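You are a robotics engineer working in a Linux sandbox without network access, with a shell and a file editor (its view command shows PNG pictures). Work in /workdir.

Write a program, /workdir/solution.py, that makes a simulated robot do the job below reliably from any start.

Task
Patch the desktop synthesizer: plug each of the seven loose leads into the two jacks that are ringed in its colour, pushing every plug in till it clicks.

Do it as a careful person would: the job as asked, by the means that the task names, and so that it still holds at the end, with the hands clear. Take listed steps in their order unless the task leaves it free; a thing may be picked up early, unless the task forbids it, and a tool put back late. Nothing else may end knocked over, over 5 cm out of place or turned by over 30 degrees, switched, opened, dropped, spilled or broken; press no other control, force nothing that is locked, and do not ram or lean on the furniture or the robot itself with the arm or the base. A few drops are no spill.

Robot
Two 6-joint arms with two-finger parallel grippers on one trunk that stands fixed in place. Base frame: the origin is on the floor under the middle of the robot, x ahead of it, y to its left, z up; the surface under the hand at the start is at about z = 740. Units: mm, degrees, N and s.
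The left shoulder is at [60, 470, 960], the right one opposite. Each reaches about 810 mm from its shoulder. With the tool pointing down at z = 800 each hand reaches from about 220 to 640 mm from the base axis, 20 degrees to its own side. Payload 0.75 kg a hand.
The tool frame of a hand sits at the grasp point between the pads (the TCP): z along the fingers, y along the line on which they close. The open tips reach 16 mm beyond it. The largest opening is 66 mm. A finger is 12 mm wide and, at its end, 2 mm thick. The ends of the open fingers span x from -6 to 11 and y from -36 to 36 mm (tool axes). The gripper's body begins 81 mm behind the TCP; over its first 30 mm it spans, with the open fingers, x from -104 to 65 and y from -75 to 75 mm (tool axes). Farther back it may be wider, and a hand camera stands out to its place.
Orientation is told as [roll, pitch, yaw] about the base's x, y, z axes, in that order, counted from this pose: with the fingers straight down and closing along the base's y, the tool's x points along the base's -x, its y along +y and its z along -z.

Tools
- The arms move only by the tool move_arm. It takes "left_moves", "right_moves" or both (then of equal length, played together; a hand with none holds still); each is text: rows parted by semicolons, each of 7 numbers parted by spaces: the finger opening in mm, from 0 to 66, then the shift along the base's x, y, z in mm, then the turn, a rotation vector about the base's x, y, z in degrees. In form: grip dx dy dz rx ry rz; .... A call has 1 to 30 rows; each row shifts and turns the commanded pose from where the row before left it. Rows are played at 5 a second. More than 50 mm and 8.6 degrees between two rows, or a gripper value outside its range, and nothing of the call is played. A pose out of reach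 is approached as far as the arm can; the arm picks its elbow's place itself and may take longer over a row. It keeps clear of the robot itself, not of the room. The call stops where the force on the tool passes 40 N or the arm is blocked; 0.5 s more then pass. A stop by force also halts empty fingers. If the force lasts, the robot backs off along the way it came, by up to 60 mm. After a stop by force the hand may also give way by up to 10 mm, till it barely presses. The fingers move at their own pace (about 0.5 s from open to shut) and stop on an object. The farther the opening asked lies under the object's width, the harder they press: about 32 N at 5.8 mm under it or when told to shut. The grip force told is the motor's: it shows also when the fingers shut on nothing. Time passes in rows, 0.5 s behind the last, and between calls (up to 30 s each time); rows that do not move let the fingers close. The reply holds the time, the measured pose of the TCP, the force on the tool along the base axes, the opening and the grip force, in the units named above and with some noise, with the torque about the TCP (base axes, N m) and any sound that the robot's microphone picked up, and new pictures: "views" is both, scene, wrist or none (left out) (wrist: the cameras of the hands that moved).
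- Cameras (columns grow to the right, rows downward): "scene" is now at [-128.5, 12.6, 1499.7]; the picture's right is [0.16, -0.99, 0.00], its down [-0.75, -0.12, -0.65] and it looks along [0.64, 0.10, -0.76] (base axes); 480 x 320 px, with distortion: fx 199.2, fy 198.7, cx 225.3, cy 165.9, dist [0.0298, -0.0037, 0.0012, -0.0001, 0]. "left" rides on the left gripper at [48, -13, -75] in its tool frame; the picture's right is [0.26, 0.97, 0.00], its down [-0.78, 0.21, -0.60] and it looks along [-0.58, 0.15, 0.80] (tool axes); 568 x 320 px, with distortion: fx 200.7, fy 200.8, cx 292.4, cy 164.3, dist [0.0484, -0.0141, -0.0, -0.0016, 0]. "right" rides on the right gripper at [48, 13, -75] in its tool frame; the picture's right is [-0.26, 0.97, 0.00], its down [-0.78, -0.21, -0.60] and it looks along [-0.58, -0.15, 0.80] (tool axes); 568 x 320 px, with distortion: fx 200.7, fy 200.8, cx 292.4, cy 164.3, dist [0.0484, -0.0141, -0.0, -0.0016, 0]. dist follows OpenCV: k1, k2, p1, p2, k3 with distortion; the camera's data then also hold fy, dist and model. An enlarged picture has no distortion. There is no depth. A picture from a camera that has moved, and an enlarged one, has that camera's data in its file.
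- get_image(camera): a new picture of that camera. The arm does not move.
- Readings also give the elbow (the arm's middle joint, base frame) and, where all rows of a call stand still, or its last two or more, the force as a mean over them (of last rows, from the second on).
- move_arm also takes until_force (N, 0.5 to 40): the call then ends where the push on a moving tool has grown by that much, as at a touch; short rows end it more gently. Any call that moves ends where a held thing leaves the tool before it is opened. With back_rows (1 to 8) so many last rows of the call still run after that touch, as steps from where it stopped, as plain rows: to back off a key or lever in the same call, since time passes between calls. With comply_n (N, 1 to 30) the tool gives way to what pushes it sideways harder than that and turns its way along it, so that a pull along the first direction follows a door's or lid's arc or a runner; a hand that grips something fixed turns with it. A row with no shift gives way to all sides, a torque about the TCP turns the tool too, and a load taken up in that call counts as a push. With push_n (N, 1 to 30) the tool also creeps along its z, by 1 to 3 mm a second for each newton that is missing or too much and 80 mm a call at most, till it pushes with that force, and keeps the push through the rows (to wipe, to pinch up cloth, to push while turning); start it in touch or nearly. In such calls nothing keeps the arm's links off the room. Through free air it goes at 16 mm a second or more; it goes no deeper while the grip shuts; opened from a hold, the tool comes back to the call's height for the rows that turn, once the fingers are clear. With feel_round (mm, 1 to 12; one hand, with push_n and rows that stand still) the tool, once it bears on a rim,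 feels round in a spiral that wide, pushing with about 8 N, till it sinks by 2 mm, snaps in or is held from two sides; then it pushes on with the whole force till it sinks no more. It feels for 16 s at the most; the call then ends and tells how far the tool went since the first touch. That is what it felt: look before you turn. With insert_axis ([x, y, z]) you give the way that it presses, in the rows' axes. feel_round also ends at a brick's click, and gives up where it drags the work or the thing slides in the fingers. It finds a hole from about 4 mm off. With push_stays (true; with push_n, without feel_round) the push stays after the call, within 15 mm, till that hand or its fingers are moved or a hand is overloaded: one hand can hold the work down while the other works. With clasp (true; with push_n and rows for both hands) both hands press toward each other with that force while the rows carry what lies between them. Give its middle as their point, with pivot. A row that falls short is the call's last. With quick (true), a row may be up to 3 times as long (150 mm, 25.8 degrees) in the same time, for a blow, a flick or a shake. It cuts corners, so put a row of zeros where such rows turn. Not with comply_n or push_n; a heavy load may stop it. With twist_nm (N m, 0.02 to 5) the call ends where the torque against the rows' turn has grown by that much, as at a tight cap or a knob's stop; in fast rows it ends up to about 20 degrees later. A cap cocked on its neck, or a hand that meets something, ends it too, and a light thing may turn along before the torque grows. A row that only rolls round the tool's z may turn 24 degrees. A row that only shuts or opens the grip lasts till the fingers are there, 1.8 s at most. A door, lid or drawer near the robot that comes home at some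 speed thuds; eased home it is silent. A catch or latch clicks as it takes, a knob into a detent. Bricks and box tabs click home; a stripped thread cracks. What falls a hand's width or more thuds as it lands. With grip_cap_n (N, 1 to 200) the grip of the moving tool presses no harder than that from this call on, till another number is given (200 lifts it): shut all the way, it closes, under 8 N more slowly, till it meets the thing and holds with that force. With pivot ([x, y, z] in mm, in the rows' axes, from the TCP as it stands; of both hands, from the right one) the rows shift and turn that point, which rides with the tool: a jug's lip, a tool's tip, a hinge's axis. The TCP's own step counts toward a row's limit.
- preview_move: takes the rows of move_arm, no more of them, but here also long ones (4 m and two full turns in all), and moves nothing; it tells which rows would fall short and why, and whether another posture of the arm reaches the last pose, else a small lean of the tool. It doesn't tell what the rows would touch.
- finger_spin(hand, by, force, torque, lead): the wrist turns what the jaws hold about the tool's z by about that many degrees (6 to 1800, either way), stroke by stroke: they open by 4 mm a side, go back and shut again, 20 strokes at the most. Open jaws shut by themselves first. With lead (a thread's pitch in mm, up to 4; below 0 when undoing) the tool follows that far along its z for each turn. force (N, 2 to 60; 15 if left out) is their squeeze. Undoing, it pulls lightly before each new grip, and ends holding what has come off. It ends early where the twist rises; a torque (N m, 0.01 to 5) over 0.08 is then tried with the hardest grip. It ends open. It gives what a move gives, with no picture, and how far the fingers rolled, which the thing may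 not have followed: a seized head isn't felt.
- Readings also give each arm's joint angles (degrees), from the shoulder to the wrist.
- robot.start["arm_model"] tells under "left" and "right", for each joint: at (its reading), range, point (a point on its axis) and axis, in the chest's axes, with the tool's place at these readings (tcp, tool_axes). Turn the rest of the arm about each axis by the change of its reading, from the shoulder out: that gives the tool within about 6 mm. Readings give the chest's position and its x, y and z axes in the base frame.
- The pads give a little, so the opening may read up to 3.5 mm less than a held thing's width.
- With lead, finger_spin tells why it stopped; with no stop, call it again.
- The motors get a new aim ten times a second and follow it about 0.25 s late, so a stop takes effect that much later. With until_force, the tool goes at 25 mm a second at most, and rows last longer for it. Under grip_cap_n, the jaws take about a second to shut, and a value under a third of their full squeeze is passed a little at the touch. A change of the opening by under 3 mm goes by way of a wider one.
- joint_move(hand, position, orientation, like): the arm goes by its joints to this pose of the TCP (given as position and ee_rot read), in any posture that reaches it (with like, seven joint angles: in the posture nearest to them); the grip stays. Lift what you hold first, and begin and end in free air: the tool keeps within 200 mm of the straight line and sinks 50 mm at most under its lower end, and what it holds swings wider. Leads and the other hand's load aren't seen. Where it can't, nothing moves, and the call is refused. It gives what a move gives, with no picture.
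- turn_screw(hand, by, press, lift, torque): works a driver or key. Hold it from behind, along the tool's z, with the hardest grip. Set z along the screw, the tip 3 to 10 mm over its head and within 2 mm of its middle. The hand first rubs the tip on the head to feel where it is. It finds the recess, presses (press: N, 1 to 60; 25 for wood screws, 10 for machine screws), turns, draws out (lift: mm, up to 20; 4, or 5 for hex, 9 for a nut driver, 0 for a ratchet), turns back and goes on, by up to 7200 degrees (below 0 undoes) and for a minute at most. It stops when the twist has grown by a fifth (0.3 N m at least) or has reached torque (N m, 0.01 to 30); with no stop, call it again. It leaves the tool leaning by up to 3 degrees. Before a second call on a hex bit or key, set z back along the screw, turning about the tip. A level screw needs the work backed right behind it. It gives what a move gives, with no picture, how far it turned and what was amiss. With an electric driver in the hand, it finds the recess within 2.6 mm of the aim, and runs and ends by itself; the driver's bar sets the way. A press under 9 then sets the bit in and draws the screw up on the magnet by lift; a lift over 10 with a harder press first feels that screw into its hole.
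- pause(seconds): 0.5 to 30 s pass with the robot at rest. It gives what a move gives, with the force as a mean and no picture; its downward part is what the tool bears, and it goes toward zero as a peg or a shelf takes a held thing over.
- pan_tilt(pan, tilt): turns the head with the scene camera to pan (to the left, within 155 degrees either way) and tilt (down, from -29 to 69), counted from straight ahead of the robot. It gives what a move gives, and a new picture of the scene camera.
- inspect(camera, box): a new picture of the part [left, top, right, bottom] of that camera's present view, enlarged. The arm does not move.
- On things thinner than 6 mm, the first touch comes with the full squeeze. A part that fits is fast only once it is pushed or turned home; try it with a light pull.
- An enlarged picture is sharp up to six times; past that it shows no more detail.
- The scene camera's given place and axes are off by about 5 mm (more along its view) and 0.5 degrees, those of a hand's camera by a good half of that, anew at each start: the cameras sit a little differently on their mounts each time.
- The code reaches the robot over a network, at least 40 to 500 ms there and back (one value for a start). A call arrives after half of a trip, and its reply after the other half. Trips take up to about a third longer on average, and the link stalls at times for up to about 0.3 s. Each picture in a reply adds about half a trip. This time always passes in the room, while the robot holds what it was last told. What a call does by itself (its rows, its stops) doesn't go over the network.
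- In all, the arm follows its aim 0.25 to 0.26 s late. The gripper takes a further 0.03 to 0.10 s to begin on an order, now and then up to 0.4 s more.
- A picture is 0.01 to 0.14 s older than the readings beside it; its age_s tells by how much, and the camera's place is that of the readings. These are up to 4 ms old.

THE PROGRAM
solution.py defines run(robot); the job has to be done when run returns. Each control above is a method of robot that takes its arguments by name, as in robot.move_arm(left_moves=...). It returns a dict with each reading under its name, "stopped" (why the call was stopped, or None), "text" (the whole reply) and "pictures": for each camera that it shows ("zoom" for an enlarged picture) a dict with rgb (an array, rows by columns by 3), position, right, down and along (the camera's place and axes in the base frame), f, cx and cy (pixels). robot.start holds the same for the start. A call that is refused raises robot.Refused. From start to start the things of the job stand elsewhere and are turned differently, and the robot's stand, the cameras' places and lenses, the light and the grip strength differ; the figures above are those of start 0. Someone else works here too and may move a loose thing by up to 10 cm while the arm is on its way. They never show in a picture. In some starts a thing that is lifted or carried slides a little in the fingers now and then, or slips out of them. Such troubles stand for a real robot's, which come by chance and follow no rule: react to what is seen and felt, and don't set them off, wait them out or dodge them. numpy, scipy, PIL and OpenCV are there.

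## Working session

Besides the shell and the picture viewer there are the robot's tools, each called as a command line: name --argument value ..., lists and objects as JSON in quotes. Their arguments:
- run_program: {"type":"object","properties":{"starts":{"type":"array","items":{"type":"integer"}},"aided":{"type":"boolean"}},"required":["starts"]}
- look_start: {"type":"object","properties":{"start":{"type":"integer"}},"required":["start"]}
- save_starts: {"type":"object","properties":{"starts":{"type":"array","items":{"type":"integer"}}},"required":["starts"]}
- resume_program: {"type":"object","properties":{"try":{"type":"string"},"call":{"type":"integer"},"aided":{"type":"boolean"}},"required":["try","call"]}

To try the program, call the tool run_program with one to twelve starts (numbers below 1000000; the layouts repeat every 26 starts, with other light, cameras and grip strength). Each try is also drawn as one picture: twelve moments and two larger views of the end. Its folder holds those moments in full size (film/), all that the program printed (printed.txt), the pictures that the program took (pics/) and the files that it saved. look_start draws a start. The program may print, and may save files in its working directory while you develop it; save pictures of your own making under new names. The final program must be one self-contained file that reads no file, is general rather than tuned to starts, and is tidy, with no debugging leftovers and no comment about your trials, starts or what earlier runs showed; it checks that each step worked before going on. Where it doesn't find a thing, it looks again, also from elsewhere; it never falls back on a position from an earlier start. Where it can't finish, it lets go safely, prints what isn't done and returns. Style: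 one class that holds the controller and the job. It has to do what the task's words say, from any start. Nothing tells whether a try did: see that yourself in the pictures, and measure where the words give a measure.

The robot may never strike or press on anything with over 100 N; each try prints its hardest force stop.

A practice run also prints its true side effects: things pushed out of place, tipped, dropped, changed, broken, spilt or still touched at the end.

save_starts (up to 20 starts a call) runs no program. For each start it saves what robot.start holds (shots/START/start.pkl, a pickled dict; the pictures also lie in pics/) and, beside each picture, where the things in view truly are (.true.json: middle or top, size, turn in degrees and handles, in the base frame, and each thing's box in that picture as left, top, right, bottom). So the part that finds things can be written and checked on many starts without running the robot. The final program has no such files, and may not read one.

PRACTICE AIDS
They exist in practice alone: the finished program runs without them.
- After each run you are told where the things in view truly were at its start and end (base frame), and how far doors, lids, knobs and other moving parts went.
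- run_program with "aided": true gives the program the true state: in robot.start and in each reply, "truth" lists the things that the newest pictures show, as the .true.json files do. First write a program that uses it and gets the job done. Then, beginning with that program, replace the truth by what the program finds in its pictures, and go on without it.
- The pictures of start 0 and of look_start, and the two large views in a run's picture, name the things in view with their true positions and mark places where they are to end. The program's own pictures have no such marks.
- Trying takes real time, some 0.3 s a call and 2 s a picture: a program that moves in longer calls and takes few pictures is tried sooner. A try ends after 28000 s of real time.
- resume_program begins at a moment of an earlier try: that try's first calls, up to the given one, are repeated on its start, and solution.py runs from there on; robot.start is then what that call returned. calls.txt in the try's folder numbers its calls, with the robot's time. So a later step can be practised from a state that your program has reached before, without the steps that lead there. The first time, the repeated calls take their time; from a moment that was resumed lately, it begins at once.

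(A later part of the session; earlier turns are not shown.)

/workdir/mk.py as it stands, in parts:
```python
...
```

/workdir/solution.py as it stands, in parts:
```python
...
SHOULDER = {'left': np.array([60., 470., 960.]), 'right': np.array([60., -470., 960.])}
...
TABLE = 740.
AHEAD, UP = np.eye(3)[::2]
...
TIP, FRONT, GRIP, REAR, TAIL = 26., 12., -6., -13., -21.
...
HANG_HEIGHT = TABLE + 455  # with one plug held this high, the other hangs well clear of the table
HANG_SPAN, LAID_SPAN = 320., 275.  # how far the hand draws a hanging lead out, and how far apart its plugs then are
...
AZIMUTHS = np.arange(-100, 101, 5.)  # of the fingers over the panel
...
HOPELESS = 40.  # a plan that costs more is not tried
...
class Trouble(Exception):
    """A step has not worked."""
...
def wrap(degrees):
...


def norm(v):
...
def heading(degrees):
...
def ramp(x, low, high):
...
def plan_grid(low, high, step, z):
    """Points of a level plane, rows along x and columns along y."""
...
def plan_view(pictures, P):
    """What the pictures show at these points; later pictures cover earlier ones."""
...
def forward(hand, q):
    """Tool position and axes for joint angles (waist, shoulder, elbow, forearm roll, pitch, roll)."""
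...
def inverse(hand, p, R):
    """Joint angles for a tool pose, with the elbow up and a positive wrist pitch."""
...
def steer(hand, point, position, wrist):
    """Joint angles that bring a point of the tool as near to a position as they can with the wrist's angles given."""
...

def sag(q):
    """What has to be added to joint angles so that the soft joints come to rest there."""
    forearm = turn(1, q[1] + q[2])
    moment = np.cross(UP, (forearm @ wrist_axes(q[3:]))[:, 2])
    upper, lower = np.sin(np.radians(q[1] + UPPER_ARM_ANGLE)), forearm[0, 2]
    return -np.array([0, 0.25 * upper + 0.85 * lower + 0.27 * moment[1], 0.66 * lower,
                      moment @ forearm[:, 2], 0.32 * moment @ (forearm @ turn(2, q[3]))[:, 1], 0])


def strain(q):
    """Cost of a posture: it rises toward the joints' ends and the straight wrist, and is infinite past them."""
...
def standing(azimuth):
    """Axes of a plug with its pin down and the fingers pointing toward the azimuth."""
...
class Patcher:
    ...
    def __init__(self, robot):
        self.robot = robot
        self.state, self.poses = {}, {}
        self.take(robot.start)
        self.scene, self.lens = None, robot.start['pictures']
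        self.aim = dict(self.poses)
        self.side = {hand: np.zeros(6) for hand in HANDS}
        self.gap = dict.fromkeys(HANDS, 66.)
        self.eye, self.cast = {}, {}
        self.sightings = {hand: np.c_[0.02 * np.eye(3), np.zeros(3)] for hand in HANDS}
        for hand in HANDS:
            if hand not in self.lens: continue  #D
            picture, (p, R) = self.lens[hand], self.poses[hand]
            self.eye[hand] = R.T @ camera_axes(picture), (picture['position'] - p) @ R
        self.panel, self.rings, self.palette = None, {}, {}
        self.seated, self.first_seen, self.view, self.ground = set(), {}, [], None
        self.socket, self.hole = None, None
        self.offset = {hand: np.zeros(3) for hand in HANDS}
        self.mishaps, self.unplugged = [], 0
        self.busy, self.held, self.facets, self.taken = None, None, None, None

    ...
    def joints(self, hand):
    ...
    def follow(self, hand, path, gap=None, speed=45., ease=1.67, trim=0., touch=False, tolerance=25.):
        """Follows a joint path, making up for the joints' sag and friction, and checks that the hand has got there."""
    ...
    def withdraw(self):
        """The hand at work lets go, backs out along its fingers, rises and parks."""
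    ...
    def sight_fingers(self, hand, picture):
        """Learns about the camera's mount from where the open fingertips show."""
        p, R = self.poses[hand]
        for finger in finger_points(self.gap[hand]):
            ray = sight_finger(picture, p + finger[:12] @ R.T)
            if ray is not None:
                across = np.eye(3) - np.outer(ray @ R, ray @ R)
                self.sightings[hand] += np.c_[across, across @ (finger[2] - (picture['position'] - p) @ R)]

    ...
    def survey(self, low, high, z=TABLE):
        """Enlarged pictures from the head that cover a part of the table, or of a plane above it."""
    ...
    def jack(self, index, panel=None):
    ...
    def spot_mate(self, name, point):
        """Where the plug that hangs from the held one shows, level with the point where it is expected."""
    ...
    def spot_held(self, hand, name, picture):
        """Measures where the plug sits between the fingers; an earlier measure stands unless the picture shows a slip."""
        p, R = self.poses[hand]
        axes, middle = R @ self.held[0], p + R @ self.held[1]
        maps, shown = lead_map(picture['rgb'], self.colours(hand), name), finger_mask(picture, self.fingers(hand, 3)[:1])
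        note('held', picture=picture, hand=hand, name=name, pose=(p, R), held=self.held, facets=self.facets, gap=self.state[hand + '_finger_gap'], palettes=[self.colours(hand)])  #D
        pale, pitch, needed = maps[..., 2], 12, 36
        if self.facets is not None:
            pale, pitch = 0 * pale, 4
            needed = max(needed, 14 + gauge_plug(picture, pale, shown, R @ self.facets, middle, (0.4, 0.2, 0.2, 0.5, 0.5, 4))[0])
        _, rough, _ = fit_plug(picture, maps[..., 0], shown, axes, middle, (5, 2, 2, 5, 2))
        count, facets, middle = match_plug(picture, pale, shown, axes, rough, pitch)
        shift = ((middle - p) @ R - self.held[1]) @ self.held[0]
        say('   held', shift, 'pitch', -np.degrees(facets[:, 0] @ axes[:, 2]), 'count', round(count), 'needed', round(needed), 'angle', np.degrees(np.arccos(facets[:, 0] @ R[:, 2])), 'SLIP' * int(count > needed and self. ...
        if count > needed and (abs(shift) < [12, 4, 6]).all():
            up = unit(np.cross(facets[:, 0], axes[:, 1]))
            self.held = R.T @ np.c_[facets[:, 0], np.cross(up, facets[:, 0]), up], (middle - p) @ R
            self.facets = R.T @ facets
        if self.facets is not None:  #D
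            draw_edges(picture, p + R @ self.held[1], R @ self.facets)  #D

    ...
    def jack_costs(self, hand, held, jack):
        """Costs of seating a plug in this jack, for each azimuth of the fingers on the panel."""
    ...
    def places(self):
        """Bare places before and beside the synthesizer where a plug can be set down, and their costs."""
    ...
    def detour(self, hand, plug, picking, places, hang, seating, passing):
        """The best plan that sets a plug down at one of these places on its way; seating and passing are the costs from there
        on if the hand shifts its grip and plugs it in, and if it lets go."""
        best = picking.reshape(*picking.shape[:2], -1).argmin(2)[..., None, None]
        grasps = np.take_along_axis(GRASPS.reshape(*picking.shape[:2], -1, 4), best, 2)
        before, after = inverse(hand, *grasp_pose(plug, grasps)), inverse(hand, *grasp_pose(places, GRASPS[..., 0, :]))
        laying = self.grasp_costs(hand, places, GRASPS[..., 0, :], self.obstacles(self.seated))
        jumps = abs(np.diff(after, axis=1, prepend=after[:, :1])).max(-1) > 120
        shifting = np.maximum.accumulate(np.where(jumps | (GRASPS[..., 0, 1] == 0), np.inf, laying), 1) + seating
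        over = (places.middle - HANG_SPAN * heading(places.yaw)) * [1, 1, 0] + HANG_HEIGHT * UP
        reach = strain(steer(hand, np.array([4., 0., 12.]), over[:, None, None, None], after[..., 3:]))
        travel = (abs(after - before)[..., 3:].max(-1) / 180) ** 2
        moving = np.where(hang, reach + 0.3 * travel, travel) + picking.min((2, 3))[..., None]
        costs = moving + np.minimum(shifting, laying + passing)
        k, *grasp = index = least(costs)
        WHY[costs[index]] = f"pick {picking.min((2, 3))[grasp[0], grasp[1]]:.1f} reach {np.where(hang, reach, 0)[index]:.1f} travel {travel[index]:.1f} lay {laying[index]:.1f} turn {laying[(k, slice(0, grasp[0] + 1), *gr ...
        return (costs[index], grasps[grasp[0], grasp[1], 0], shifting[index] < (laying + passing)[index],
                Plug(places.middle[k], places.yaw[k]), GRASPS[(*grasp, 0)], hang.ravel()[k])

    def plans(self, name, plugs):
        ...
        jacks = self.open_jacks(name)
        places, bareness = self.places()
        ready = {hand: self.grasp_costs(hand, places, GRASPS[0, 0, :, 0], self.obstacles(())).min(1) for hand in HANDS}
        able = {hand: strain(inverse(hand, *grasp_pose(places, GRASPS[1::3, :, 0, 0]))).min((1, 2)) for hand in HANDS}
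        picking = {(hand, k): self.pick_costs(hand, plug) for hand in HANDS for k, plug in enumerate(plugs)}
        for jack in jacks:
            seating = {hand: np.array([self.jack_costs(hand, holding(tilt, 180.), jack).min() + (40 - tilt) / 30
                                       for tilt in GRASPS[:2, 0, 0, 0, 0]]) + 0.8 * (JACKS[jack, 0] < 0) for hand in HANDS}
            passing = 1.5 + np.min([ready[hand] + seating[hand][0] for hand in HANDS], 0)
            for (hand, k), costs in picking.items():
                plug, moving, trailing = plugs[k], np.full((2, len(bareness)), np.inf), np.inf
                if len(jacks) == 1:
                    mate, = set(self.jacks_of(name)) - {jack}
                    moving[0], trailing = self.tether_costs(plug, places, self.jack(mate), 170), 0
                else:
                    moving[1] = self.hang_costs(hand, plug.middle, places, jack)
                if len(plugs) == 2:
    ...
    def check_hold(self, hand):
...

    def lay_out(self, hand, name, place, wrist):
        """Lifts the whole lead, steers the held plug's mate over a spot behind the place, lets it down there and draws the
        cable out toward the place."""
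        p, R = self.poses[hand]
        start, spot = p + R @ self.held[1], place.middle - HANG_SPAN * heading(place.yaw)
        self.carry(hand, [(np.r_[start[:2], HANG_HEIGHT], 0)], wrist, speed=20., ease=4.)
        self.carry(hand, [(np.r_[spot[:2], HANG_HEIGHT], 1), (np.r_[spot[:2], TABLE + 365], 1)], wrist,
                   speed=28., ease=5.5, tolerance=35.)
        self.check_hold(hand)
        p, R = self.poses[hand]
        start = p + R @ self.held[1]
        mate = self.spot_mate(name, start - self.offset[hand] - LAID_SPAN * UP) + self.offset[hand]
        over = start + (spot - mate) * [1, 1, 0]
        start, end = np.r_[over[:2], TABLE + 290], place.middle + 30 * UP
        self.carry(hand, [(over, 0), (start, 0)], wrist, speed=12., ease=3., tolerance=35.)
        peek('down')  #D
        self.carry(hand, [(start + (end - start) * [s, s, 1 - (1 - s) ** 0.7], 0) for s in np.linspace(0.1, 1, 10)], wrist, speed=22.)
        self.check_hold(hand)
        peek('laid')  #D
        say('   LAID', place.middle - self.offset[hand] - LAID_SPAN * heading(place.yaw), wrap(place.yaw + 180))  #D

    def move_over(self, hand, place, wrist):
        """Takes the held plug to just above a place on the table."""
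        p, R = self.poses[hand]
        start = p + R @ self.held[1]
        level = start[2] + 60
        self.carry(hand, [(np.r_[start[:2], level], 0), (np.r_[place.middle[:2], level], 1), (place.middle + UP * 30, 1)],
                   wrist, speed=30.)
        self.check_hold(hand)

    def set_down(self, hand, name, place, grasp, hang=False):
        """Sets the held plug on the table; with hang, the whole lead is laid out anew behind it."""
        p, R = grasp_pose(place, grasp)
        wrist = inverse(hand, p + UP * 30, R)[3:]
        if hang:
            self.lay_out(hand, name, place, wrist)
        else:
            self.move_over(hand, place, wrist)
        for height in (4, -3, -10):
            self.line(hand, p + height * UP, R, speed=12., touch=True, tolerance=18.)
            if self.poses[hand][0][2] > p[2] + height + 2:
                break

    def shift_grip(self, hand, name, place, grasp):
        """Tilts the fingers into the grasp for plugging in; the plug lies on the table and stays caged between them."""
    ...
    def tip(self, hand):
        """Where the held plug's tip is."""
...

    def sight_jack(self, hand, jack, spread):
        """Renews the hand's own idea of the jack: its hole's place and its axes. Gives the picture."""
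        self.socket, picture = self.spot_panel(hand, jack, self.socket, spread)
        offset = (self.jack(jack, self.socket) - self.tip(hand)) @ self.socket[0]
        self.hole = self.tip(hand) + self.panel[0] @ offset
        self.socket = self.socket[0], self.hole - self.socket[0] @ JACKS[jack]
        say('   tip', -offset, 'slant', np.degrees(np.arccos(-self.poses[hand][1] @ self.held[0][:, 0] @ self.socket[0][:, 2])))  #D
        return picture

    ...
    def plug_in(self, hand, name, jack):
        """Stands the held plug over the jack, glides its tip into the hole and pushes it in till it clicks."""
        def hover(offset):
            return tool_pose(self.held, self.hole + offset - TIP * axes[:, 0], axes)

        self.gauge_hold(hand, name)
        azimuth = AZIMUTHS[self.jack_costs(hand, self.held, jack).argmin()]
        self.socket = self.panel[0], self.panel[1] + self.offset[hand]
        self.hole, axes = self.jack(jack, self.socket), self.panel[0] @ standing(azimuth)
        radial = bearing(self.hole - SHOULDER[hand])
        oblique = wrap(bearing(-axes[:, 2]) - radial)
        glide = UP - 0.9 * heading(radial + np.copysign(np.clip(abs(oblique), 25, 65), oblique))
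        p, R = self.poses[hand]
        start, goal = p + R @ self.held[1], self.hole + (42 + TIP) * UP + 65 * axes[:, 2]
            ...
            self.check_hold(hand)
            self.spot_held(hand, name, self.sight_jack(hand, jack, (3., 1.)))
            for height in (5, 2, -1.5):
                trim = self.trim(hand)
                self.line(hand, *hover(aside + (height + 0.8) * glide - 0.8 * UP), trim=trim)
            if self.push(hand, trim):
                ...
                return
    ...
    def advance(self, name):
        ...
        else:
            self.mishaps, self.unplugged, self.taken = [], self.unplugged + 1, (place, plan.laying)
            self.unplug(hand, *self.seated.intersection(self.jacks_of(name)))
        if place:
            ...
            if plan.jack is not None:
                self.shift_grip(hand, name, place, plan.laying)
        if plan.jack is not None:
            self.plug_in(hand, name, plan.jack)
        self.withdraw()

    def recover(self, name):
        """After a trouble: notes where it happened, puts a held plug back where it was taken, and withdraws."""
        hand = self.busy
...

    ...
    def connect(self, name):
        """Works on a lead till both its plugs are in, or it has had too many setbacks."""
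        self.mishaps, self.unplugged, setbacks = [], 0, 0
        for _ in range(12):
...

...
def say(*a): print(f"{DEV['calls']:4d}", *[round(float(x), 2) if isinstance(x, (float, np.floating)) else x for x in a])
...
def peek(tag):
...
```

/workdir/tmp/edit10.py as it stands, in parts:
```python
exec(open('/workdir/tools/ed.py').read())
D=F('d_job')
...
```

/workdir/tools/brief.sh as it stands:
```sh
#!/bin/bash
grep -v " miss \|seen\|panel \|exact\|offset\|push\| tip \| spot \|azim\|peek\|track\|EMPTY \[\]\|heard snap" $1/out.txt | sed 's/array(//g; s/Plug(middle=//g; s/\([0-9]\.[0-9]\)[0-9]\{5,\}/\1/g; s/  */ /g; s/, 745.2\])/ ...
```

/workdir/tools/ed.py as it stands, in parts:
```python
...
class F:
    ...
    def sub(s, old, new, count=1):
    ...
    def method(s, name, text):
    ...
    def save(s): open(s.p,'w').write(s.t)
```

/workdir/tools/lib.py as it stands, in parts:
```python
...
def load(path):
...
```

```bash
cd /workdir && tools/brief.sh runs/032_start123 190 | grep -v "pull\|pop\|TEXT"; 
```

```text
 14 == blue t=4.6
 26 PLAN 13.57 right (248,-23)@100 [ 0 180 12 -12] jack 14 via (274,-304)@87 [ 0 180 12 0] HANG | pick 3.2 reach 0.0 travel 0.0 lay 0.2 turn 1.1 bare 0.6 move 8.0 pass 2.7 seat 0.1
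 39 MATE [-44 -8 0] 0.63
 43 LAID [ 255.6 -577.9 745.6] -93.43
 46 STOP  2 (right hand):  at 47 N (the reading
 69 == blue t=85.2
 72 PLAN 18.82 right None [ 40 180 0 0] jack None via (260,-278)@117 [ 40 180 0 0] HANG | None
 86 MATE [ 11 -40 0] 0.64
 90 LAID [ 383 -524 745.7] -63.46
 95 == blue t=128.2
 99 PLAN 6.05 right (257,-276)@114 [ 40 180 0 0] jack 14 | pick 2.3 trail 3.6 seat [0.1 0.4]
 126 == blue t=166.3
 129 PLAN 6.77 right (320,-357)@-90 [ 35 180 12 24] jack 3 | pick 5.6 trail 0.0 seat [0.9 1.2]
 138 STOP  2 (right hand):  at 40 N (the reading
 156 == orange t=204.7
 160 PLAN 3.0 left (396,284)@10 [ 40 180 0 0] jack 12 | pick 0.0 trail 2.7 seat [0.3 0.4]
 169 STOP  1 (left hand):  at 40 N 
 187 == orange t=244.2
 190 PLAN 11.81 left (390,135)@90 [ 15 180 0 -24] jack 15 via (266,72)@-153 [ 15 180 0 0] | pick 4.7 reach 0.0 travel 0.5 lay 0.1 turn 0.6 bare 0.2 move 2.4 pass 5.1 seat 3.0
 223 == purple t=294.2
 227 PLAN 17.66 right (315,122)@-20 [25 0 12 24] jack None via (263,-278)@117 [25 0 0 0] HANG | pick 4.1 reach 0.0 travel 1.5 lay 1.3 turn 1.3 bare 0.3 move 9.2 pass 1.8 seat 0.2
 240 MATE [-13 -70 0] 0.59
 244 LAID [ 387 -525.4 747.7] -63.04
 249 == purple t=339.5
 253 PLAN 3.39 right (261,-276)@120 [ 40 180 0 0] jack 16 | pick 0.0 trail 3.2 seat [0.2 0.5]
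 279 == purple t=377.1
 282 PLAN 2.47 right (394,-389)@-50 [ 40 180 0 24] jack 6 | pick 1.5 trail 0.0 seat [1 1.3]
 308 == yellow t=415.3
 312 PLAN 0.33 left (433,118)@10 [ 40 180 0 0] jack 10 | pick 0.0 trail 0.1 seat [0.2 0.3]
 338 == yellow t=453.5
 349 PLAN 4.71 left (435,146)@60 [ 15 180 0 0] jack None via (375,141)@42 [ 15 180 0 0] | pick 0.5 reach 0.0 travel 0.0 lay 0.0 turn 0.7 bare 0.0 move 0.4 pass 3.2 seat 6.7
 364 == yellow t=479.0
 367 PLAN 1.39 right (379,143)@50 [ 40 180 0 -12] jack 13 | pick 0.4 trail 0.0 seat [1 1.4]
 393 == white t=518.4
 397 PLAN 3.88 right (260,-326)@150 [ 35 180 -12 -24] jack 17 | pick 1.4 trail 2.1 seat [0.2 0.4]
 423 == white t=557.1
 426 PLAN 13.23 right None [ 40 180 0 0] jack None via (249,-253)@117 [ 40 180 0 0] HANG | None
 439 MATE [-21 -28 0] 0.65
 443 LAID [ 373.4 -498.2 748 ] -63.08
 447 STOP  1 (right hand):  at 49 N (the reading
 450 == white t=602.2
 454 PLAN 3.79 right (377,-507)@-40 [ 40 180 0 0] jack 17 | pick 0.3 trail 3.3 seat [0.2 0.4]
 463 STOP  2 (right hand):  at 40 N (the reading
 484 == white t=646.7
 487 PLAN 6.34 right (236,-243)@160 [ 0 0 0 12] jack None via (250,-279)@117 [ 0 0 12 0] | pick 0.9 reach 0.0 travel 0.1 lay 0.5 turn 5.3 bare 0.3 move 1.4 pass 2.8 seat 1.0
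 501 STOP  2 (right hand):  at 52 N (the reading
 504 == white t=675.3
 507 PLAN 1.35 right (248,-291)@140 [ 40 180 0 -12] jack 8 | pick 0.4 trail 0.0 seat [1 1.2]
 534 == red t=715.0
 538 PLAN 32.57 right (311,-576)@-160 [ 0 0 -12 -24] jack None via (237,-253)@117 [ 0 0 12 0] HANG | pick 5.0 reach 0.0 travel 1.4 lay 9.2 turn 9.5 bare 1.1 move 12.7 pass 3.6 seat 1.4
 551 MATE [-30 -20 0] 0.63
 555 LAID [ 362.2 -495.5 748.9] -62.57
 559 STOP  2 (right hand):  at 45 N (the reading
 562 == red t=762.8
 566 PLAN 9.5 right (388,-516)@-60 [ 40 180 0 0] jack 0 | pick 0.0 trail 8.4 seat [1 1.1]
 592 == red t=802.2
 631 PLAN 10.21 left None [ 40 180 0 0] jack None via (250,46)@-123 [ 40 180 0 0] HANG | None
 646 MATE [-37 -11 0] 0.64
 650 LAID [398.3 278.1 740.8] 57.41
 654 == red t=875.4
 658 PLAN 1.82 left (244,54)@-130 [ 40 180 0 0] jack 0 | pick 0.1 trail 0.7 seat [0.9 1.1]
 684 == red t=915.1
 687 PLAN 5.83 left (382,226)@110 [ 35 180 -12 -24] jack 11 | pick 4.3 trail 0.0 seat [1.1 1.5]
 713 == green t=954.6
 717 PLAN 18.3 right (369,-306)@-180 [ 0 180 0 12] jack None via (237,-256)@117 [ 0 180 12 0] HANG | pick 5.3 reach 0.0 travel 0.2 lay 3.6 turn 10.2 bare 1.0 move 4.3 pass 3.6 seat 1.4
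 730 MATE [-26 -21 0] 0.65
 734 LAID [ 360.5 -500.9 749.5] -62.96
 738 STOP  2 (right hand):  at 48 N (the reading
 741 == green t=1000.8
 745 PLAN 9.39 right (371,-464)@10 [ 25 180 12 0] jack 5 via (237,-256)@117 [ 25 180 12 0] HANG | pick 1.0 reach 0.0 travel 0.1 lay 0.9 turn 0.9 bare 1.5 move 4.1 pass 3.6 seat 1.4
 757 MATE [-18 -80 0] 0.6
 761 LAID [ 362.4 -499.2 749.8] -63.0
 765 STOP  2 (right hand):  at 53 N (the reading
 788 == green t=1069.8
 791 PLAN 7.49 right (296,-345)@-180 [ 0 180 12 24] jack 1 via (264,-308)@102 [ 0 180 12 0] | pick 1.5 reach 0.0 travel 0.2 lay 0.2 turn 0.3 bare 0.1 move 4.0 pass 2.8 seat 1.0
 805 STOP  2 (right hand):  at 47 N (the reading
 827 == pass t=1125.5
 830 == end t=1125.5
All seven leads are plugged in.
```

```bash
cd /workdir && for c in 46 138 169 447 463 501 559 738 765 805; do awk -v c=$c '$1>=c-3 && $1<=c+1' runs/032_start123/out.txt | grep -v "spot\|LAID\|peek\|offset" | cut -c1-150; echo; done
```

```text
  44     miss [-0.1 -0.5 -0.8] [ 30.9  20.5 131.8  10.8  38.6 115. ] [-5.4, -1.9, 4.2]
  45     miss [ 0.2 -0.7  4.3] [ 30.8  20.9 131.7  10.9  38.2 114.5] [0.4, -3.7, 26.8]
  46    STOP stopped in row 2 (right hand): the force on the tool passed its limit at 47 N (the reading

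 136    exact [-0.6 -0.4  1.9] pitch 13.15 count 74
 137     miss [-2.4 -2.4  3.3] [ 50.5  26.4 136.3 -60.1  43.6  -5.9] [-13.1, -2.6, 26.2]
 138    STOP stopped in row 2 (right hand): the force on the tool passed its limit at 40 N (the reading
 139    gap 9.5

 167    exact [ 4.  -1.  -5.6] pitch 1.65 count 89
 168     miss [-1.4 -1.   3.6] [-44.8  28.6 134.6 105.1  33.3  25. ] [-16.9, 4.0, 25.5]
 169    STOP stopped in row 1 (left hand): the force on the tool passed its limit at 40 N (the readings
 170    gap 10.6

 444     miss [-1.8  0.1 -2. ] [ 18.9  27.  137.4  65.2  44.7  22.8] [-3.7, -1.8, 4.0]
 445     miss [-1.2 -0.2  0.2] [ 18.5  28.4 136.9  65.8  44.9  21. ] [-3.8, -3.3, 12.9]
 446     miss [-0.8 -0.1  6.9] [ 18.1  28.8 136.9  66.5  45.3  19.8] [-8.1, -12.9, 35.6]
 447    STOP stopped in row 1 (right hand): the force on the tool passed its limit at 49 N (the reading

 461    exact [ 3.3  0.7 -5.1] pitch 3.41 count 86
 462     miss [-3.1 -0.7  1.3] [  13.7   25.8  148.7 -119.7   37.2   -7.9] [-13.9, 5.4, 24.4]
 463    STOP stopped in row 2 (right hand): the force on the tool passed its limit at 40 N (the reading
 464    gap 10.6

 498     miss [ 0.2 -1.2 -1.8] [ 41.4  21.1 129.4   4.1  41.5 -79.2] [0.6, 0.8, 3.6]
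 499     miss [-0.1 -0.7  0.4] [ 41.4  22.  129.5   4.3  40.5 -79.7] [0.8, -1.0, 11.4]
 500     miss [ 0.1 -0.8  7.1] [ 41.4  22.  129.5   4.3  40.5 -79.8] [-3.0, -6.2, 33.4]
 501    STOP stopped in row 2 (right hand): the force on the tool passed its limit at 52 N (the reading

 556     miss [0.2 0.2 0.2] [ 47.   21.6 127.5   5.7  42.6 -75.3] [-1.6, 0.7, 6.1]
 557     miss [0.9 1.1 1.1] [ 47.   22.6 127.5   5.9  41.1 -75.8] [-2.9, -1.0, 12.0]
 558     miss [1.3 1.5 7.4] [ 47.1  22.7 127.5   5.8  40.9 -75.5] [-7.4, -6.7, 33.5]
 559    STOP stopped in row 2 (right hand): the force on the tool passed its limit at 45 N (the reading

 735     miss [-0.9 -0.8 -1.6] [ 45.   21.3 128.7   5.6  41.9 103.6] [0.6, 0.5, 3.5]
 736     miss [-0.3  0.5 -0.1] [ 45.   22.4 128.4   6.   41.  102.8] [-5.6, -5.1, 9.0]
 737     miss [-0.2  0.4  6.7] [ 44.9  22.5 128.4   6.   40.9 102.8] [-1.2, -4.1, 29.8]
 738    STOP stopped in row 2 (right hand): the force on the tool passed its limit at 48 N (the reading

 762     miss [-0.9  0.  -1.5] [ 28.8  23.2 132.4  39.   42.9  61.5] [-4.5, -2.6, 3.6]
 763     miss [-0.7  0.   0.6] [ 28.8  24.3 132.1  39.4  42.5  60.2] [-4.3, -4.1, 10.6]
 764     miss [-0.2  0.   7.2] [ 28.1  24.5 132.4  41.   42.5  58.3] [-2.0, -5.7, 34.6]
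 765    STOP stopped in row 2 (right hand): the force on the tool passed its limit at 53 N (the reading

 802     miss [-0.5 -0.4 -1. ] [ 31.9  19.  132.3   6.3  40.5 104.9] [1.8, 0.1, 3.6]
 803     miss [-0.9 -0.4 -1.3] [ 32.   20.4 132.4   6.5  39.1 104.7] [1.7, 0.0, 5.4]
 804     miss [-0.5 -0.4  4.2] [ 31.9  20.7 132.3   6.7  38.8 104.3] [-2.3, -3.0, 26.2]
 805    STOP stopped in row 2 (right hand): the force on the tool passed its limit at 47 N (the reading
```

```bash
cd /workdir && ls runs/032_start109/s0[12]*.jpg; awk '$1>=172 && $1<=272' runs/032_start109/out.txt | grep "seen\|PLAN\|LAID" | cut -c1-250; python3 tools/cat.py tmp/a.png 2 0.8 runs/032_start109/s0178.jpg runs/032_start109/s0212.jpg runs/032_start109/s0277.jpg runs/032_start109/s0334.jpg
```

```text
runs/032_start109/s0103.jpg
runs/032_start109/s0137.jpg
runs/032_start109/s0178.jpg
runs/032_start109/s0212.jpg
runs/032_start109/s0228.jpg
runs/032_start109/s0235.jpg
runs/032_start109/s0242.jpg
runs/032_start109/s0249.jpg
runs/032_start109/s0277.jpg
 179   seen orange [(1.0, array([418., 278., 745.]), 10), (0.98, array([424., 234., 745.]), 9), (0.48, array([ 480., -184.,  745.]), -2)]
 179  PLAN 0.68 left (418,278)@10 [ 40. 180.   0.   0.] jack 12 | pick 0.1 trail 0.4 seat [0.2 0.3]
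 212   seen orange [(0.32, array([414., 143., 745.]), -80)]
 222   seen orange [(0.34, array([ 485., -184.,  745.]), -1), (0.32, array([414., 143., 745.]), -81)]
 229   seen orange []
 236   seen orange []
 243   seen orange []
 250   seen orange []
 250  PLAN 8.17 left None [ 40. 180.   0.   0.] jack None via (286,-168)@-92 [ 40. 180.   0.   0.] HANG | None
 267    LAID [296.5 106.4 746.4] 87.87
```

View /workdir/tmp/a.png

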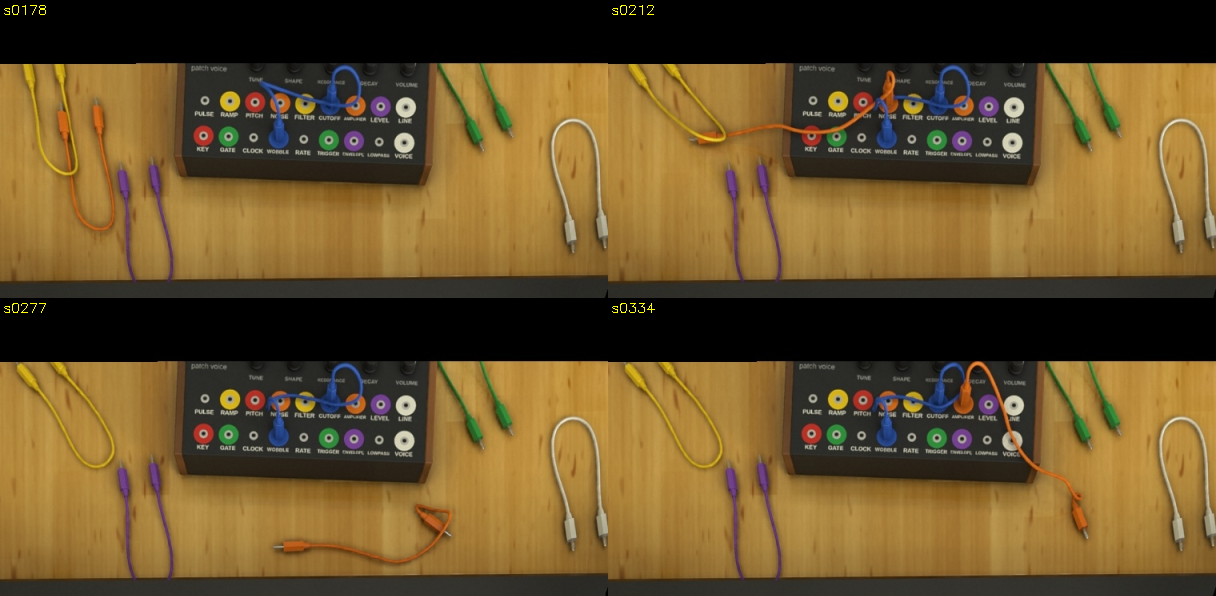

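```bash
cd /workdir && awk '$1>=190 && $1<=275' runs/032_start117/out.txt | grep -v "push\|seen" | cut -c1-170 | head -70; cat tools/ed.py; cat exp/e30.py; cat tools/exp.sh
```

```text
 191     miss [-0.1 -1.7  0.2] [-37.3  20.9 125.4  75.8  33.9  57. ] [-4.3, 2.6, 3.7]
 193    spot [486.  313.4 754.9] 19.37 pitch 11.76 agree 0.95 mount [ 3.5 -3.6  1.4]
 194     miss [-0.7  0.1 -2. ] [-35.5  28.8 120.2  80.7  32.7  53. ] [-4.8, 2.0, 3.5]
 196    spot [486.4 312.9 752. ] 18.58 pitch 18.67 agree 0.94 mount [ 3.1 -3.7  2.1]
 196    exact [ 1.2 -0.5 -2.5] pitch 0.66 count 83
 196    offset [14.9 -5.5  4.1]
 197     miss [0.1 1.5 0.3] [-35.1  34.2 118.   86.4  31.9  46.5] [-9.7, 3.0, 12.3]
 198    gap 10.5
 199     miss [-0.7  2.3  3. ] [-34.8 -18.1 115.8  87.3  31.8  46.2] [-0.5, -0.2, -3.7]
 201     miss [-1.5  0.3  2.4] [ -28.7  -20.2  118.2  -41.8   36.1 -114.2] [1.8, -0.9, 3.1]
 202    MATE [61.  5.  0.] 0.63
 203     miss [-3.3 -2.7  2.3] [ -34.7  -21.9  129.4  -41.7   35.9 -115.1] [1.6, -0.6, 4.0]
 204   peek down
 205     miss [-0.8 -0.4 -0.5] [ -55.5   56.4   61.4  -41.4   36.1 -115.5] [-8.0, 11.6, 3.7]
 206   peek laid
 206    LAID [370.1 153.5 743.2] 87.11
 207     miss [-0.4  0.3 -0.8] [ -55.4   59.5   60.6  -43.5   34.6 -111.6] [-8.4, 8.9, 4.8]
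 208     miss [-0.3  0.   0. ] [ -55.4   60.3   60.4  -44.4   34.  -110.6] [-5.0, 7.3, 4.0]
 209     miss [ 0.8 -1.8  4. ] [ -55.4   61.    59.7  -44.8   33.8 -110.2] [-7.5, 10.0, 6.9]
 211     miss [-1.1  0.1 -2.8] [ -55.6   60.8   60.   -44.7   33.5 -110.6] [7.5, -10.5, -5.5]
 212    spot [ 361.5 -130.6  741. ] -97.21 pitch -21.13 agree 0.57 mount [ 3.1 -3.7  2.1]
 212    exact [-1.   0.4  0. ] pitch -2.57 count 34
 213     miss [-0.5 -0.5  0.1] [ -55.4   62.5   56.7  -44.4   36.4 -109.6] [-8.2, 10.2, 4.8]
 214    gap 9.2
 215    held [ 7.5 -2.  -8. ] pitch 21.49 count 36 needed 36 angle 28.03 
 216     miss [-1.   1.9 -9.6] [ -55.4   60.4   57.5  -42.5   37.6 -112.1] [8.0, -11.4, -6.4]
 217    held [ 2.7 -0.   0.2] pitch 19.35 count 38 needed 36 angle 30.32 
 218     miss [-1.1 -1.4 -3.6] [-37.5  63.1  25.2 -28.3  83.6  62.4] [14.8, -10.8, -2.4]
 219    panel left [  4.   11.4 -14.8] [ 3.  -0.8 -0. ] count 209
 219    tip [-39.5  87.5  57.3] slant 4.47
 219    azimuth -100.0 oblique -53.12 glide [0.2 0.9 1. ]
 220     miss [-3.8 -2.   0.1] [-40.3  68.2  19.9 -25.7  81.2  63.6] [-10.6, 10.0, 0.7]
 221     miss [-2.8 -2.7  2.3] [-41.9  71.7  16.3 -25.3  80.6  62.5] [-3.8, 3.9, 1.9]
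 222     miss [-2.7 -1.4 -0.8] [-42.2  72.   17.2 -25.1  79.6  62.5] [-8.8, 7.8, 0.3]
 223    panel left [-0.2  0.5 -1.2] [ 2.9 -1.1 -0.1] count 169
 223    tip [-49.9  46.8   3.6] slant 0.41
 223    held [-5.4  0.2  0.5] pitch -10.68 count 35 needed 37 angle 40.99 
 224     miss [-3.1  2.2 -6.2] [-42.2  70.8  21.1 -25.2  77.6  62.5] [10.1, -7.2, 3.1]
 225     miss [-1.8  3.6 -3.1] [-42.4  70.   22.5 -24.7  76.7  61.7] [-11.5, 10.2, 3.2]
 226     miss [-0.2  5.5 -0.1] [-42.4  70.2  22.2 -24.7  76.8  61.6] [2.4, 0.0, 4.5]
 235    panel left [ 0.1 -0.3 -0.7] [ 2.7 -1.1 -0.3] count 126
 235    tip [-53.4  51.5  -6.9] slant 3.91
 235    JAM 6.9
 236     miss [-6.  -0.7 -6. ] [-43.4  62.   36.5 -23.5  69.3  65.7] [-0.5, 0.1, -5.6]
 237     miss [-1.3  2.5  1.1] [-41.   65.   30.3 -27.6  72.9  66.8] [-1.4, -0.2, -3.6]
 238     miss [-2.4  1.   2.2] [-41.4  65.8  29.5 -27.8  72.9  66.7] [-9.4, 9.8, 1.0]
 239    panel left [-1.  -0.1 -2.8] [ 2.9 -1.  -0.3] count 184
 239    tip [-48.9  47.8   7.3] slant 2.41
 239    held [-7.1 -0.1  0. ] pitch -9.99 count 39 needed 36 angle 40.32 SLIP
 240     miss [-0.5  7.5 -4. ] [-39.5  70.   26.5 -35.   70.2  69.5] [-13.4, 12.0, 6.0]
 241     miss [ 1.7  6.8 -1. ] [-39.7  69.6  27.3 -35.   68.9  69.6] [3.3, -1.8, 4.5]
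 242     miss [3.8 8.  2. ] [-39.7  69.5  27.6 -35.1  68.4  69.9] [4.4, 1.1, 7.3]
 245    panel left [-2.3 -1.4 -2.3] [ 2.8 -0.7 -0.7] count 169
 245    tip [-33.8  39.7  -0. ] slant 2.87
 245    MISS slide -0.1 at [-31.8  41.4   0. ] next [ 1.9 -0.4  0. ]
 246     miss [-3.4 -0.5 -2.2] [-40.3  63.7  38.1 -36.2  62.2  73.3] [11.2, -10.0, -4.6]
 247     miss [0.  0.9 7.8] [-38.9  67.7  28.7 -38.1  68.9  73.5] [3.3, -2.5, -1.2]
 248     miss [-2.5  1.1  2.3] [-39.3  68.7  28.8 -38.8  68.5  74.1] [-14.7, 11.4, 1.8]
 249    panel left [-0.4 -0.3 -2.6] [ 2.9 -0.7 -0.7] count 248
 249    tip [-36.4  34.7  10.3] slant 2.63
 249    held [ 0.2 -0.1 -0.4] pitch -3.93 count 38 needed 50 angle 44.22 
 250     miss [-1.3  4.5 -2.5] [-39.7  69.4  28.2 -36.1  68.5  70.7] [11.4, -7.4, 5.0]
 251     miss [0.2 6.  0.5] [-39.8  69.3  28.2 -35.8  68.3  70.3] [-13.8, 12.8, 5.6]
 252     miss [1.9 7.8 3.6] [-39.9  69.   28.8 -35.8  67.9  70.2] [0.9, 3.4, 8.6]
 255    panel left [-0.4  0.3 -0.4] [ 2.8 -0.7 -0.7] count 175
 255    tip [-36.8  38.1  -0. ] slant 2.28
 255    MISS slide -0.09 at [-34.9  40.    0. ] next [ 1.9 -0.4  0. ]
 256     miss [-3.6 -0.4 -0.5] [-40.4  62.7  40.1 -37.1  61.2  74.5] [16.6, -13.4, -4.3]
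 257     miss [-0.9 -0.3 10.4] [-39.   67.6  28.4 -38.1  69.2  73.4] [-7.8, 5.6, 0.7]
 258     miss [-3.4  0.   3.2] [-39.5  68.8  28.3 -38.2  68.8  73.1] [-12.7, 11.0, 1.1]
import re
class F:
    def __init__(s, name): s.p=f'/workdir/src/{name}.py'; s.t=open(s.p).read()
    def sub(s, old, new, count=1):
        assert old in s.t, old[:80]
        s.t=s.t.replace(old,new,count) if count else s.t.replace(old,new)
    def method(s, name, text):
        m=re.search(r'    def %s\(.*?(?=\n    def |\n    # [A-Z][a-z ]*\.\n\n|\n\ndef run)'%name, s.t, re.S); assert m, name
        s.t=s.t[:m.start()]+text.strip('\n')+'\n'+s.t[m.end():] if text else s.t[:m.start()]+s.t[m.end()+1:]
    def func(s, name, text):
        m=re.search(r'^def %s\(.*?(?=\n\ndef |\Z)'%name, s.t, re.S|re.M); assert m, name
        s.t=s.t[:m.start()]+text.strip('\n')+'\n'+s.t[m.end():] if text else s.t[:m.start()]+s.t[m.end()+2:]
    def save(s): open(s.p,'w').write(s.t)

class Exp(Patcher):
    def calibrate(self, hand): pass
    def run(self):
        self.prepare()
        tiles, truth = [], []
        enlarge = self.enlarge
        def grab(camera, corner, size):
            reply = self.robot.inspect(camera=camera, box=np.r_[corner, corner + size].astype(int).tolist())
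            truth.extend(reply.get('truth', []))
            return dict(reply['pictures']['zoom'])
        self.enlarge = grab
        tiles = self.survey(*WORKSPACE)
        pickle.dump({'scene': dict(self.scene), 'tiles': tiles, 'truth': truth, 'start': {k: ({c: dict(p) for c, p in v.items()} if k == 'pictures' else v) for k, v in self.robot.start.items()}}, open('survey.pkl', 'wb'))

def run(robot):
    robot = Counted(robot)
    Exp(robot).run()
#!/bin/bash
# exp.sh file : solution.py = dev build + override of Patcher.run
f=$1; shift
./mk.py "$@" && cat $f >> solution.py
```

```bash
cd /workdir && python3 - <<'EOF'
exec(open('/workdir/tools/ed.py').read())
D=F('d_job')
D.method('carry','''
    def carry(self, hand, stations, **options):
        """Takes the held plug's middle through stations, each a point and the wrist's angles there."""
        knots = [np.r_[station] for station in [self.station(hand), *stations]]
        dense = np.vstack([np.linspace(a, b, 20) for a, b in zip(knots, knots[1:])])
        self.follow(hand, steer(hand, self.held[1], dense[:, :3], dense[:, 3:]), **options)
        self.check_hold(hand)

    def station(self, hand):
        """Where the held plug's middle is, and the wrist's angles."""
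        p, R = self.poses[hand]
        return p + R @ self.held[1], self.joints(hand)[3:]
''')
D.method('lay_out','''
    def lay_out(self, hand, name, place, wrist):
        """Lifts the whole lead, steers the held plug's mate over a spot behind the place, lets it down there and draws the
        cable out toward the place."""
        (start, now), spot = self.station(hand), place.middle - HANG_SPAN * heading(place.yaw)
        self.carry(hand, [(start + 30 * UP, now), dangling(hand, start, HANG_HEIGHT, now)], speed=20., ease=4.)
        self.carry(hand, [dangling(hand, spot, height, wrist) for height in (HANG_HEIGHT, TABLE + 365)],
                   speed=28., ease=5.5, tolerance=35.)
        start, now = self.station(hand)
        aside = self.spot_mate(name, start - self.offset[hand] - LAID_SPAN * UP) + self.offset[hand] - start
        over = np.r_[spot[:2] - np.clip(aside[:2], -70, [15, 70]), start[2]]
        start, end = np.r_[over[:2], TABLE + 290], place.middle + 30 * UP
        self.carry(hand, [(over, now), (start, now)], speed=12., ease=3., tolerance=35.)
        peek('down')  #D
        self.carry(hand, [(start + (end - start) * [s, s, 1 - (1 - s) ** 0.7], now + (wrist - now) * ramp(s, 0.1, 0.8))
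                          for s in np.linspace(0.1, 1, 10)], speed=22.)
        peek('laid')  #D
        say('   LAID', place.middle - self.offset[hand] - LAID_SPAN * heading(place.yaw), wrap(place.yaw + 180))  #D
''')
D.method('move_over','''
    def move_over(self, hand, place, wrist):
        """Takes the held plug to just above a place on the table."""
        start, now = self.station(hand)
        self.carry(hand, [(start + 60 * UP, now), (np.r_[place.middle[:2], start[2] + 60], wrist), (place.middle + 30 * UP, wrist)],
                   speed=30.)
''')
D.sub('''        for height in (4, -3, -10):
''','''        for height in (4, -1, -6, -11):
''')
D.sub('''        azimuth = AZIMUTHS[self.jack_costs(hand, self.held, jack).argmin()]
        self.socket = self.panel[0], self.panel[1] + self.offset[hand]
        self.hole, axes = self.jack(jack, self.socket), self.panel[0] @ standing(azimuth)
''','''        azimuth = self.face_jack(hand, jack)
        axes = self.panel[0] @ standing(azimuth)
''')
D.sub('''        p, R = self.poses[hand]
        start, goal = p + R @ self.held[1], self.hole + (42 + TIP) * UP + 65 * axes[:, 2]
        self.carry(hand, [(start + UP * 30, 0), (start + (goal - start) * [0.15, 0.15, 1], 0.1), (goal, 1)],
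                   inverse(hand, *hover(36 * glide))[3:], speed=35., tolerance=18.)
        self.check_hold(hand)
''','''        (start, now), goal = self.station(hand), self.hole + (42 + TIP) * UP + 65 * axes[:, 2]
        wrist = inverse(hand, *hover(36 * glide))[3:]
        self.carry(hand, [(start + 30 * UP, now), (start + (goal - start) * [0.15, 0.15, 1], now + 0.1 * (wrist - now)), (goal, wrist)],
                   speed=35., tolerance=18.)
''')
D.sub('''            self.spot_held(hand, name, self.sight_jack(hand, jack, (3., 1.)))
''','''            self.spot_held(hand, name, self.sight_jack(hand, jack, (3., 1.)))
            if norm(self.tip(hand) - self.hole) > 28:
                raise Trouble('the plug does not get over its jack')
''')
D.sub('''        azimuth = AZIMUTHS[self.jack_costs(hand, self.held, jack).argmin()]
        self.socket = self.panel[0], self.panel[1] + self.offset[hand]
        self.hole = self.jack(jack, self.socket)
        self.come_over''','''        azimuth = self.face_jack(hand, jack)
        self.come_over''')
D.sub('''    def sight_jack(self, hand, jack, spread):
''','''    def face_jack(self, hand, jack):
        """Takes the jack to be where the head's camera has seen it; gives the best azimuth for the fingers over it."""
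        self.socket = self.panel[0], self.panel[1] + self.offset[hand]
        self.hole = self.jack(jack, self.socket)
        costs = self.jack_costs(hand, self.held, jack)
        if not costs.min() < HOPELESS:
            raise Trouble('the jack is out of reach with this hold')
        return AZIMUTHS[costs.argmin()]

    def sight_jack(self, hand, jack, spread):
''')
D.sub("if count > needed and (abs(shift) < [12, 4, 6]).all():","if count > needed and (abs(shift + 1.5 * UP) < [12, 4, 7.5]).all():")
D.sub('''        over = (places.middle - HANG_SPAN * heading(places.yaw)) * [1, 1, 0] + HANG_HEIGHT * UP
        reach = strain(steer(hand, np.array([4., 0., 12.]), over[:, None, None, None], after[..., 3:]))
''','')
D.sub("moving = np.where(hang, reach + 0.3 * travel, travel) +","moving = np.where(hang, 0.3, 1) * travel +")
D.sub(" reach {np.where(hang, reach, 0)[index]:.1f}","")
D.sub("passing = 1.5 + np.min(","passing = 1.5 * (1 + self.passes) + np.min(")
D.sub("        self.mishaps, self.unplugged = [], 0\n","        self.mishaps, self.unplugged, self.passes = [], 0, 0\n")
D.sub("self.mishaps, self.unplugged, setbacks = [], 0, 0","self.mishaps, self.unplugged, self.passes, setbacks = [], 0, 0, 0")
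D.sub('''            self.mishaps, self.unplugged, self.taken = [], self.unplugged + 1, (place, plan.laying)
''','''            self.mishaps, self.unplugged, self.taken = [], self.unplugged + 1, (place, plan.laying, True)
''')
D.sub('''                self.shift_grip(hand, name, place, plan.laying)
        if plan.jack is not None:
            self.plug_in(hand, name, plan.jack)
        self.withdraw()
''','''                self.shift_grip(hand, name, place, plan.laying)
                self.taken += (plan.hang,)
        if plan.jack is not None:
            self.plug_in(hand, name, plan.jack)
        self.passes = self.passes + 1 if plan.jack is None else 0
        self.withdraw()
''')
D.sub('"""After a trouble: notes where it happened, puts a held plug back where it was taken, and withdraws."""',
      '"""After a trouble: notes where it happened, lays a held plug and its cable as they lay before, and withdraws."""')
D.save()
B=F('b_kin')
B.sub('''def sag(q):''','''def dangling(hand, point, height, wrist):
    """The place this high over a point, and wrist angles that hold a lead there: at about the yaw of the given ones, with the
    fingers as far down as the arm's reach allows, so that the cable cannot wind round them."""
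    position = np.r_[point[:2], height]
    return position, (0, np.interp(norm(position - SHOULDER[hand]), (530, 720), (100, 40)), np.clip(wrist[2] + 0.7 * wrist[0], -150, 150))


def sag(q):''')
B.save()
EOF
./mk.py && python3 - <<'EOF'
import sys; sys.path.insert(0,'/workdir')
from solution import *
for hand,pt,w in (('right',(480,-442),(10,60,100)),('right',(350,-200),(-120,37,-8)),('left',(360,150),(87,32,46)),('right',(320,79),(10,55,139)),('right',(330,200),(10,55,139)),('right',(260,-560),(10,55,139))):
    for h in (HANG_HEIGHT,TABLE+365,TABLE+290):
        p,wr=dangling(hand,np.array(pt,float),h,np.array(w,float))
        q=steer(hand,np.array([4,0,12.]),p,np.array(wr,float)); P,R=forward(hand,q)
        print(hand,pt,h,q,'err',norm(P+R@[4,0,12.]-p).round(1),'fingers from vertical',np.degrees(np.arccos(-R[2,2])).round())
EOF
```

```text
right (480, -442) 1195.0 [  3.3   5.7  55.9   0.  100.  107. ] err 0.0 fingers from vertical 18.0
right (480, -442) 1105.0 [  3.3  10.7  65.4   0.  100.  107. ] err 0.0 fingers from vertical 4.0
right (480, -442) 1030.0 [  3.3  17.7  69.9   0.  100.  107. ] err 0.0 fingers from vertical 8.0
right (350, -200) 1195.0 [ 43.5   1.3  61.2   0.  100.  -92. ] err 0.0 fingers from vertical 17.0
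right (350, -200) 1105.0 [ 43.5   6.6  70.8   0.  100.  -92. ] err 0.0 fingers from vertical 3.0
right (350, -200) 1030.0 [ 43.5  14.2  75.4   0.  100.  -92. ] err 0.0 fingers from vertical 10.0
left (360, 150) 1195.0 [-47.3   9.   51.6   0.  100.  106.9] err 0.0 fingers from vertical 19.0
left (360, 150) 1105.0 [-47.3  13.7  61.2   0.  100.  106.9] err 0.0 fingers from vertical 5.0
left (360, 150) 1030.0 [-47.3  20.5  65.6   0.  100.  106.9] err 0.0 fingers from vertical 6.0
right (320, 79) 1195.0 [ 64.4  21.3  47.1   0.   61.7 146. ] err 0.0 fingers from vertical 50.0
right (320, 79) 1105.0 [ 64.4  28.   46.7   0.   70.2 146. ] err 0.0 fingers from vertical 35.0
right (320, 79) 1030.0 [ 64.4  34.6  46.3   0.   74.3 146. ] err 0.0 fingers from vertical 25.0
right (330, 200) 1195.0 [ 67.9  40.9  27.4   0.   40.  146. ] err 0.0 fingers from vertical 72.0
right (330, 200) 1105.0 [ 67.9  40.8  38.3   0.   40.  146. ] err 0.0 fingers from vertical 61.0
right (330, 200) 1030.0 [ 67.9  43.9  42.7   0.   40.  146. ] err 0.0 fingers from vertical 53.0
right (260, -560) 1195.0 [-24.8 -33.5  93.5   0.  100.  146. ] err 0.0 fingers from vertical 20.0
right (260, -560) 1105.0 [-24.8 -27.4 105.3   0.  100.  146. ] err 0.0 fingers from vertical 2.0
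right (260, -560) 1030.0 [-24.8 -15.9 111.7   0.  100.  146. ] err 0.0 fingers from vertical 16.0
```

```bash
cd /workdir && cat tools/surveys.py | head -30; ls shots | head -40; python3 - <<'EOF'
import cv2,numpy as np,glob,pickle,sys
sys.path.insert(0,'/workdir'); sys.path.insert(0,'/workdir/tools')
from solution import *
ims=[]
for L in (0,3,9,13):
    f=[g for g in glob.glob('runs/*/survey.pkl') if int(g.split('start')[1].split('/')[0])%26==L][0]
    S=pickle.load(open(f,'rb'))
    P=plan_grid((200,-700),(720,-100),1.,TABLE+3)
    im=plan_view(S['tiles'],P)[::-1,::-1,::-1].astype(np.uint8).copy()
    for t in S['truth']:
        if 'parcel' in t.get('name','') or 'box' in t.get('name',''): print(L,{k:v for k,v in t.items() if k!='box'}); break
    cv2.putText(im,str(L),(4,20),0,0.7,(0,255,255),2); ims.append(im)
cv2.imwrite('tmp/a.png',np.vstack([np.hstack(ims[:2]),np.hstack(ims[2:])]))
EOF
```

```text
import glob,pickle
def surveys():
    out={}
    for f in sorted(glob.glob('/workdir/runs/015_start*/survey.pkl')+glob.glob('/workdir/runs/03[01]_start*/survey.pkl')):
        s=int(f.split('start')[1].split('/')[0])
        out.setdefault(s%26,(s,f))
    return dict(sorted(out.items()))
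def job(Patcher,s,f):
    S=pickle.load(open(f,'rb'))
    class Rb: start=S.get('start') or pickle.load(open(f'/workdir/shots/{s}/start.pkl','rb'))
    J=Patcher(Rb); J.scene=S['scene']; J.survey=lambda *a:S['tiles']
    return J,S
0
1
10
11
12
13
14
15
16
17
18
19
2
20
21
22
23
24
25
3
4
5
6
7
8
9
```

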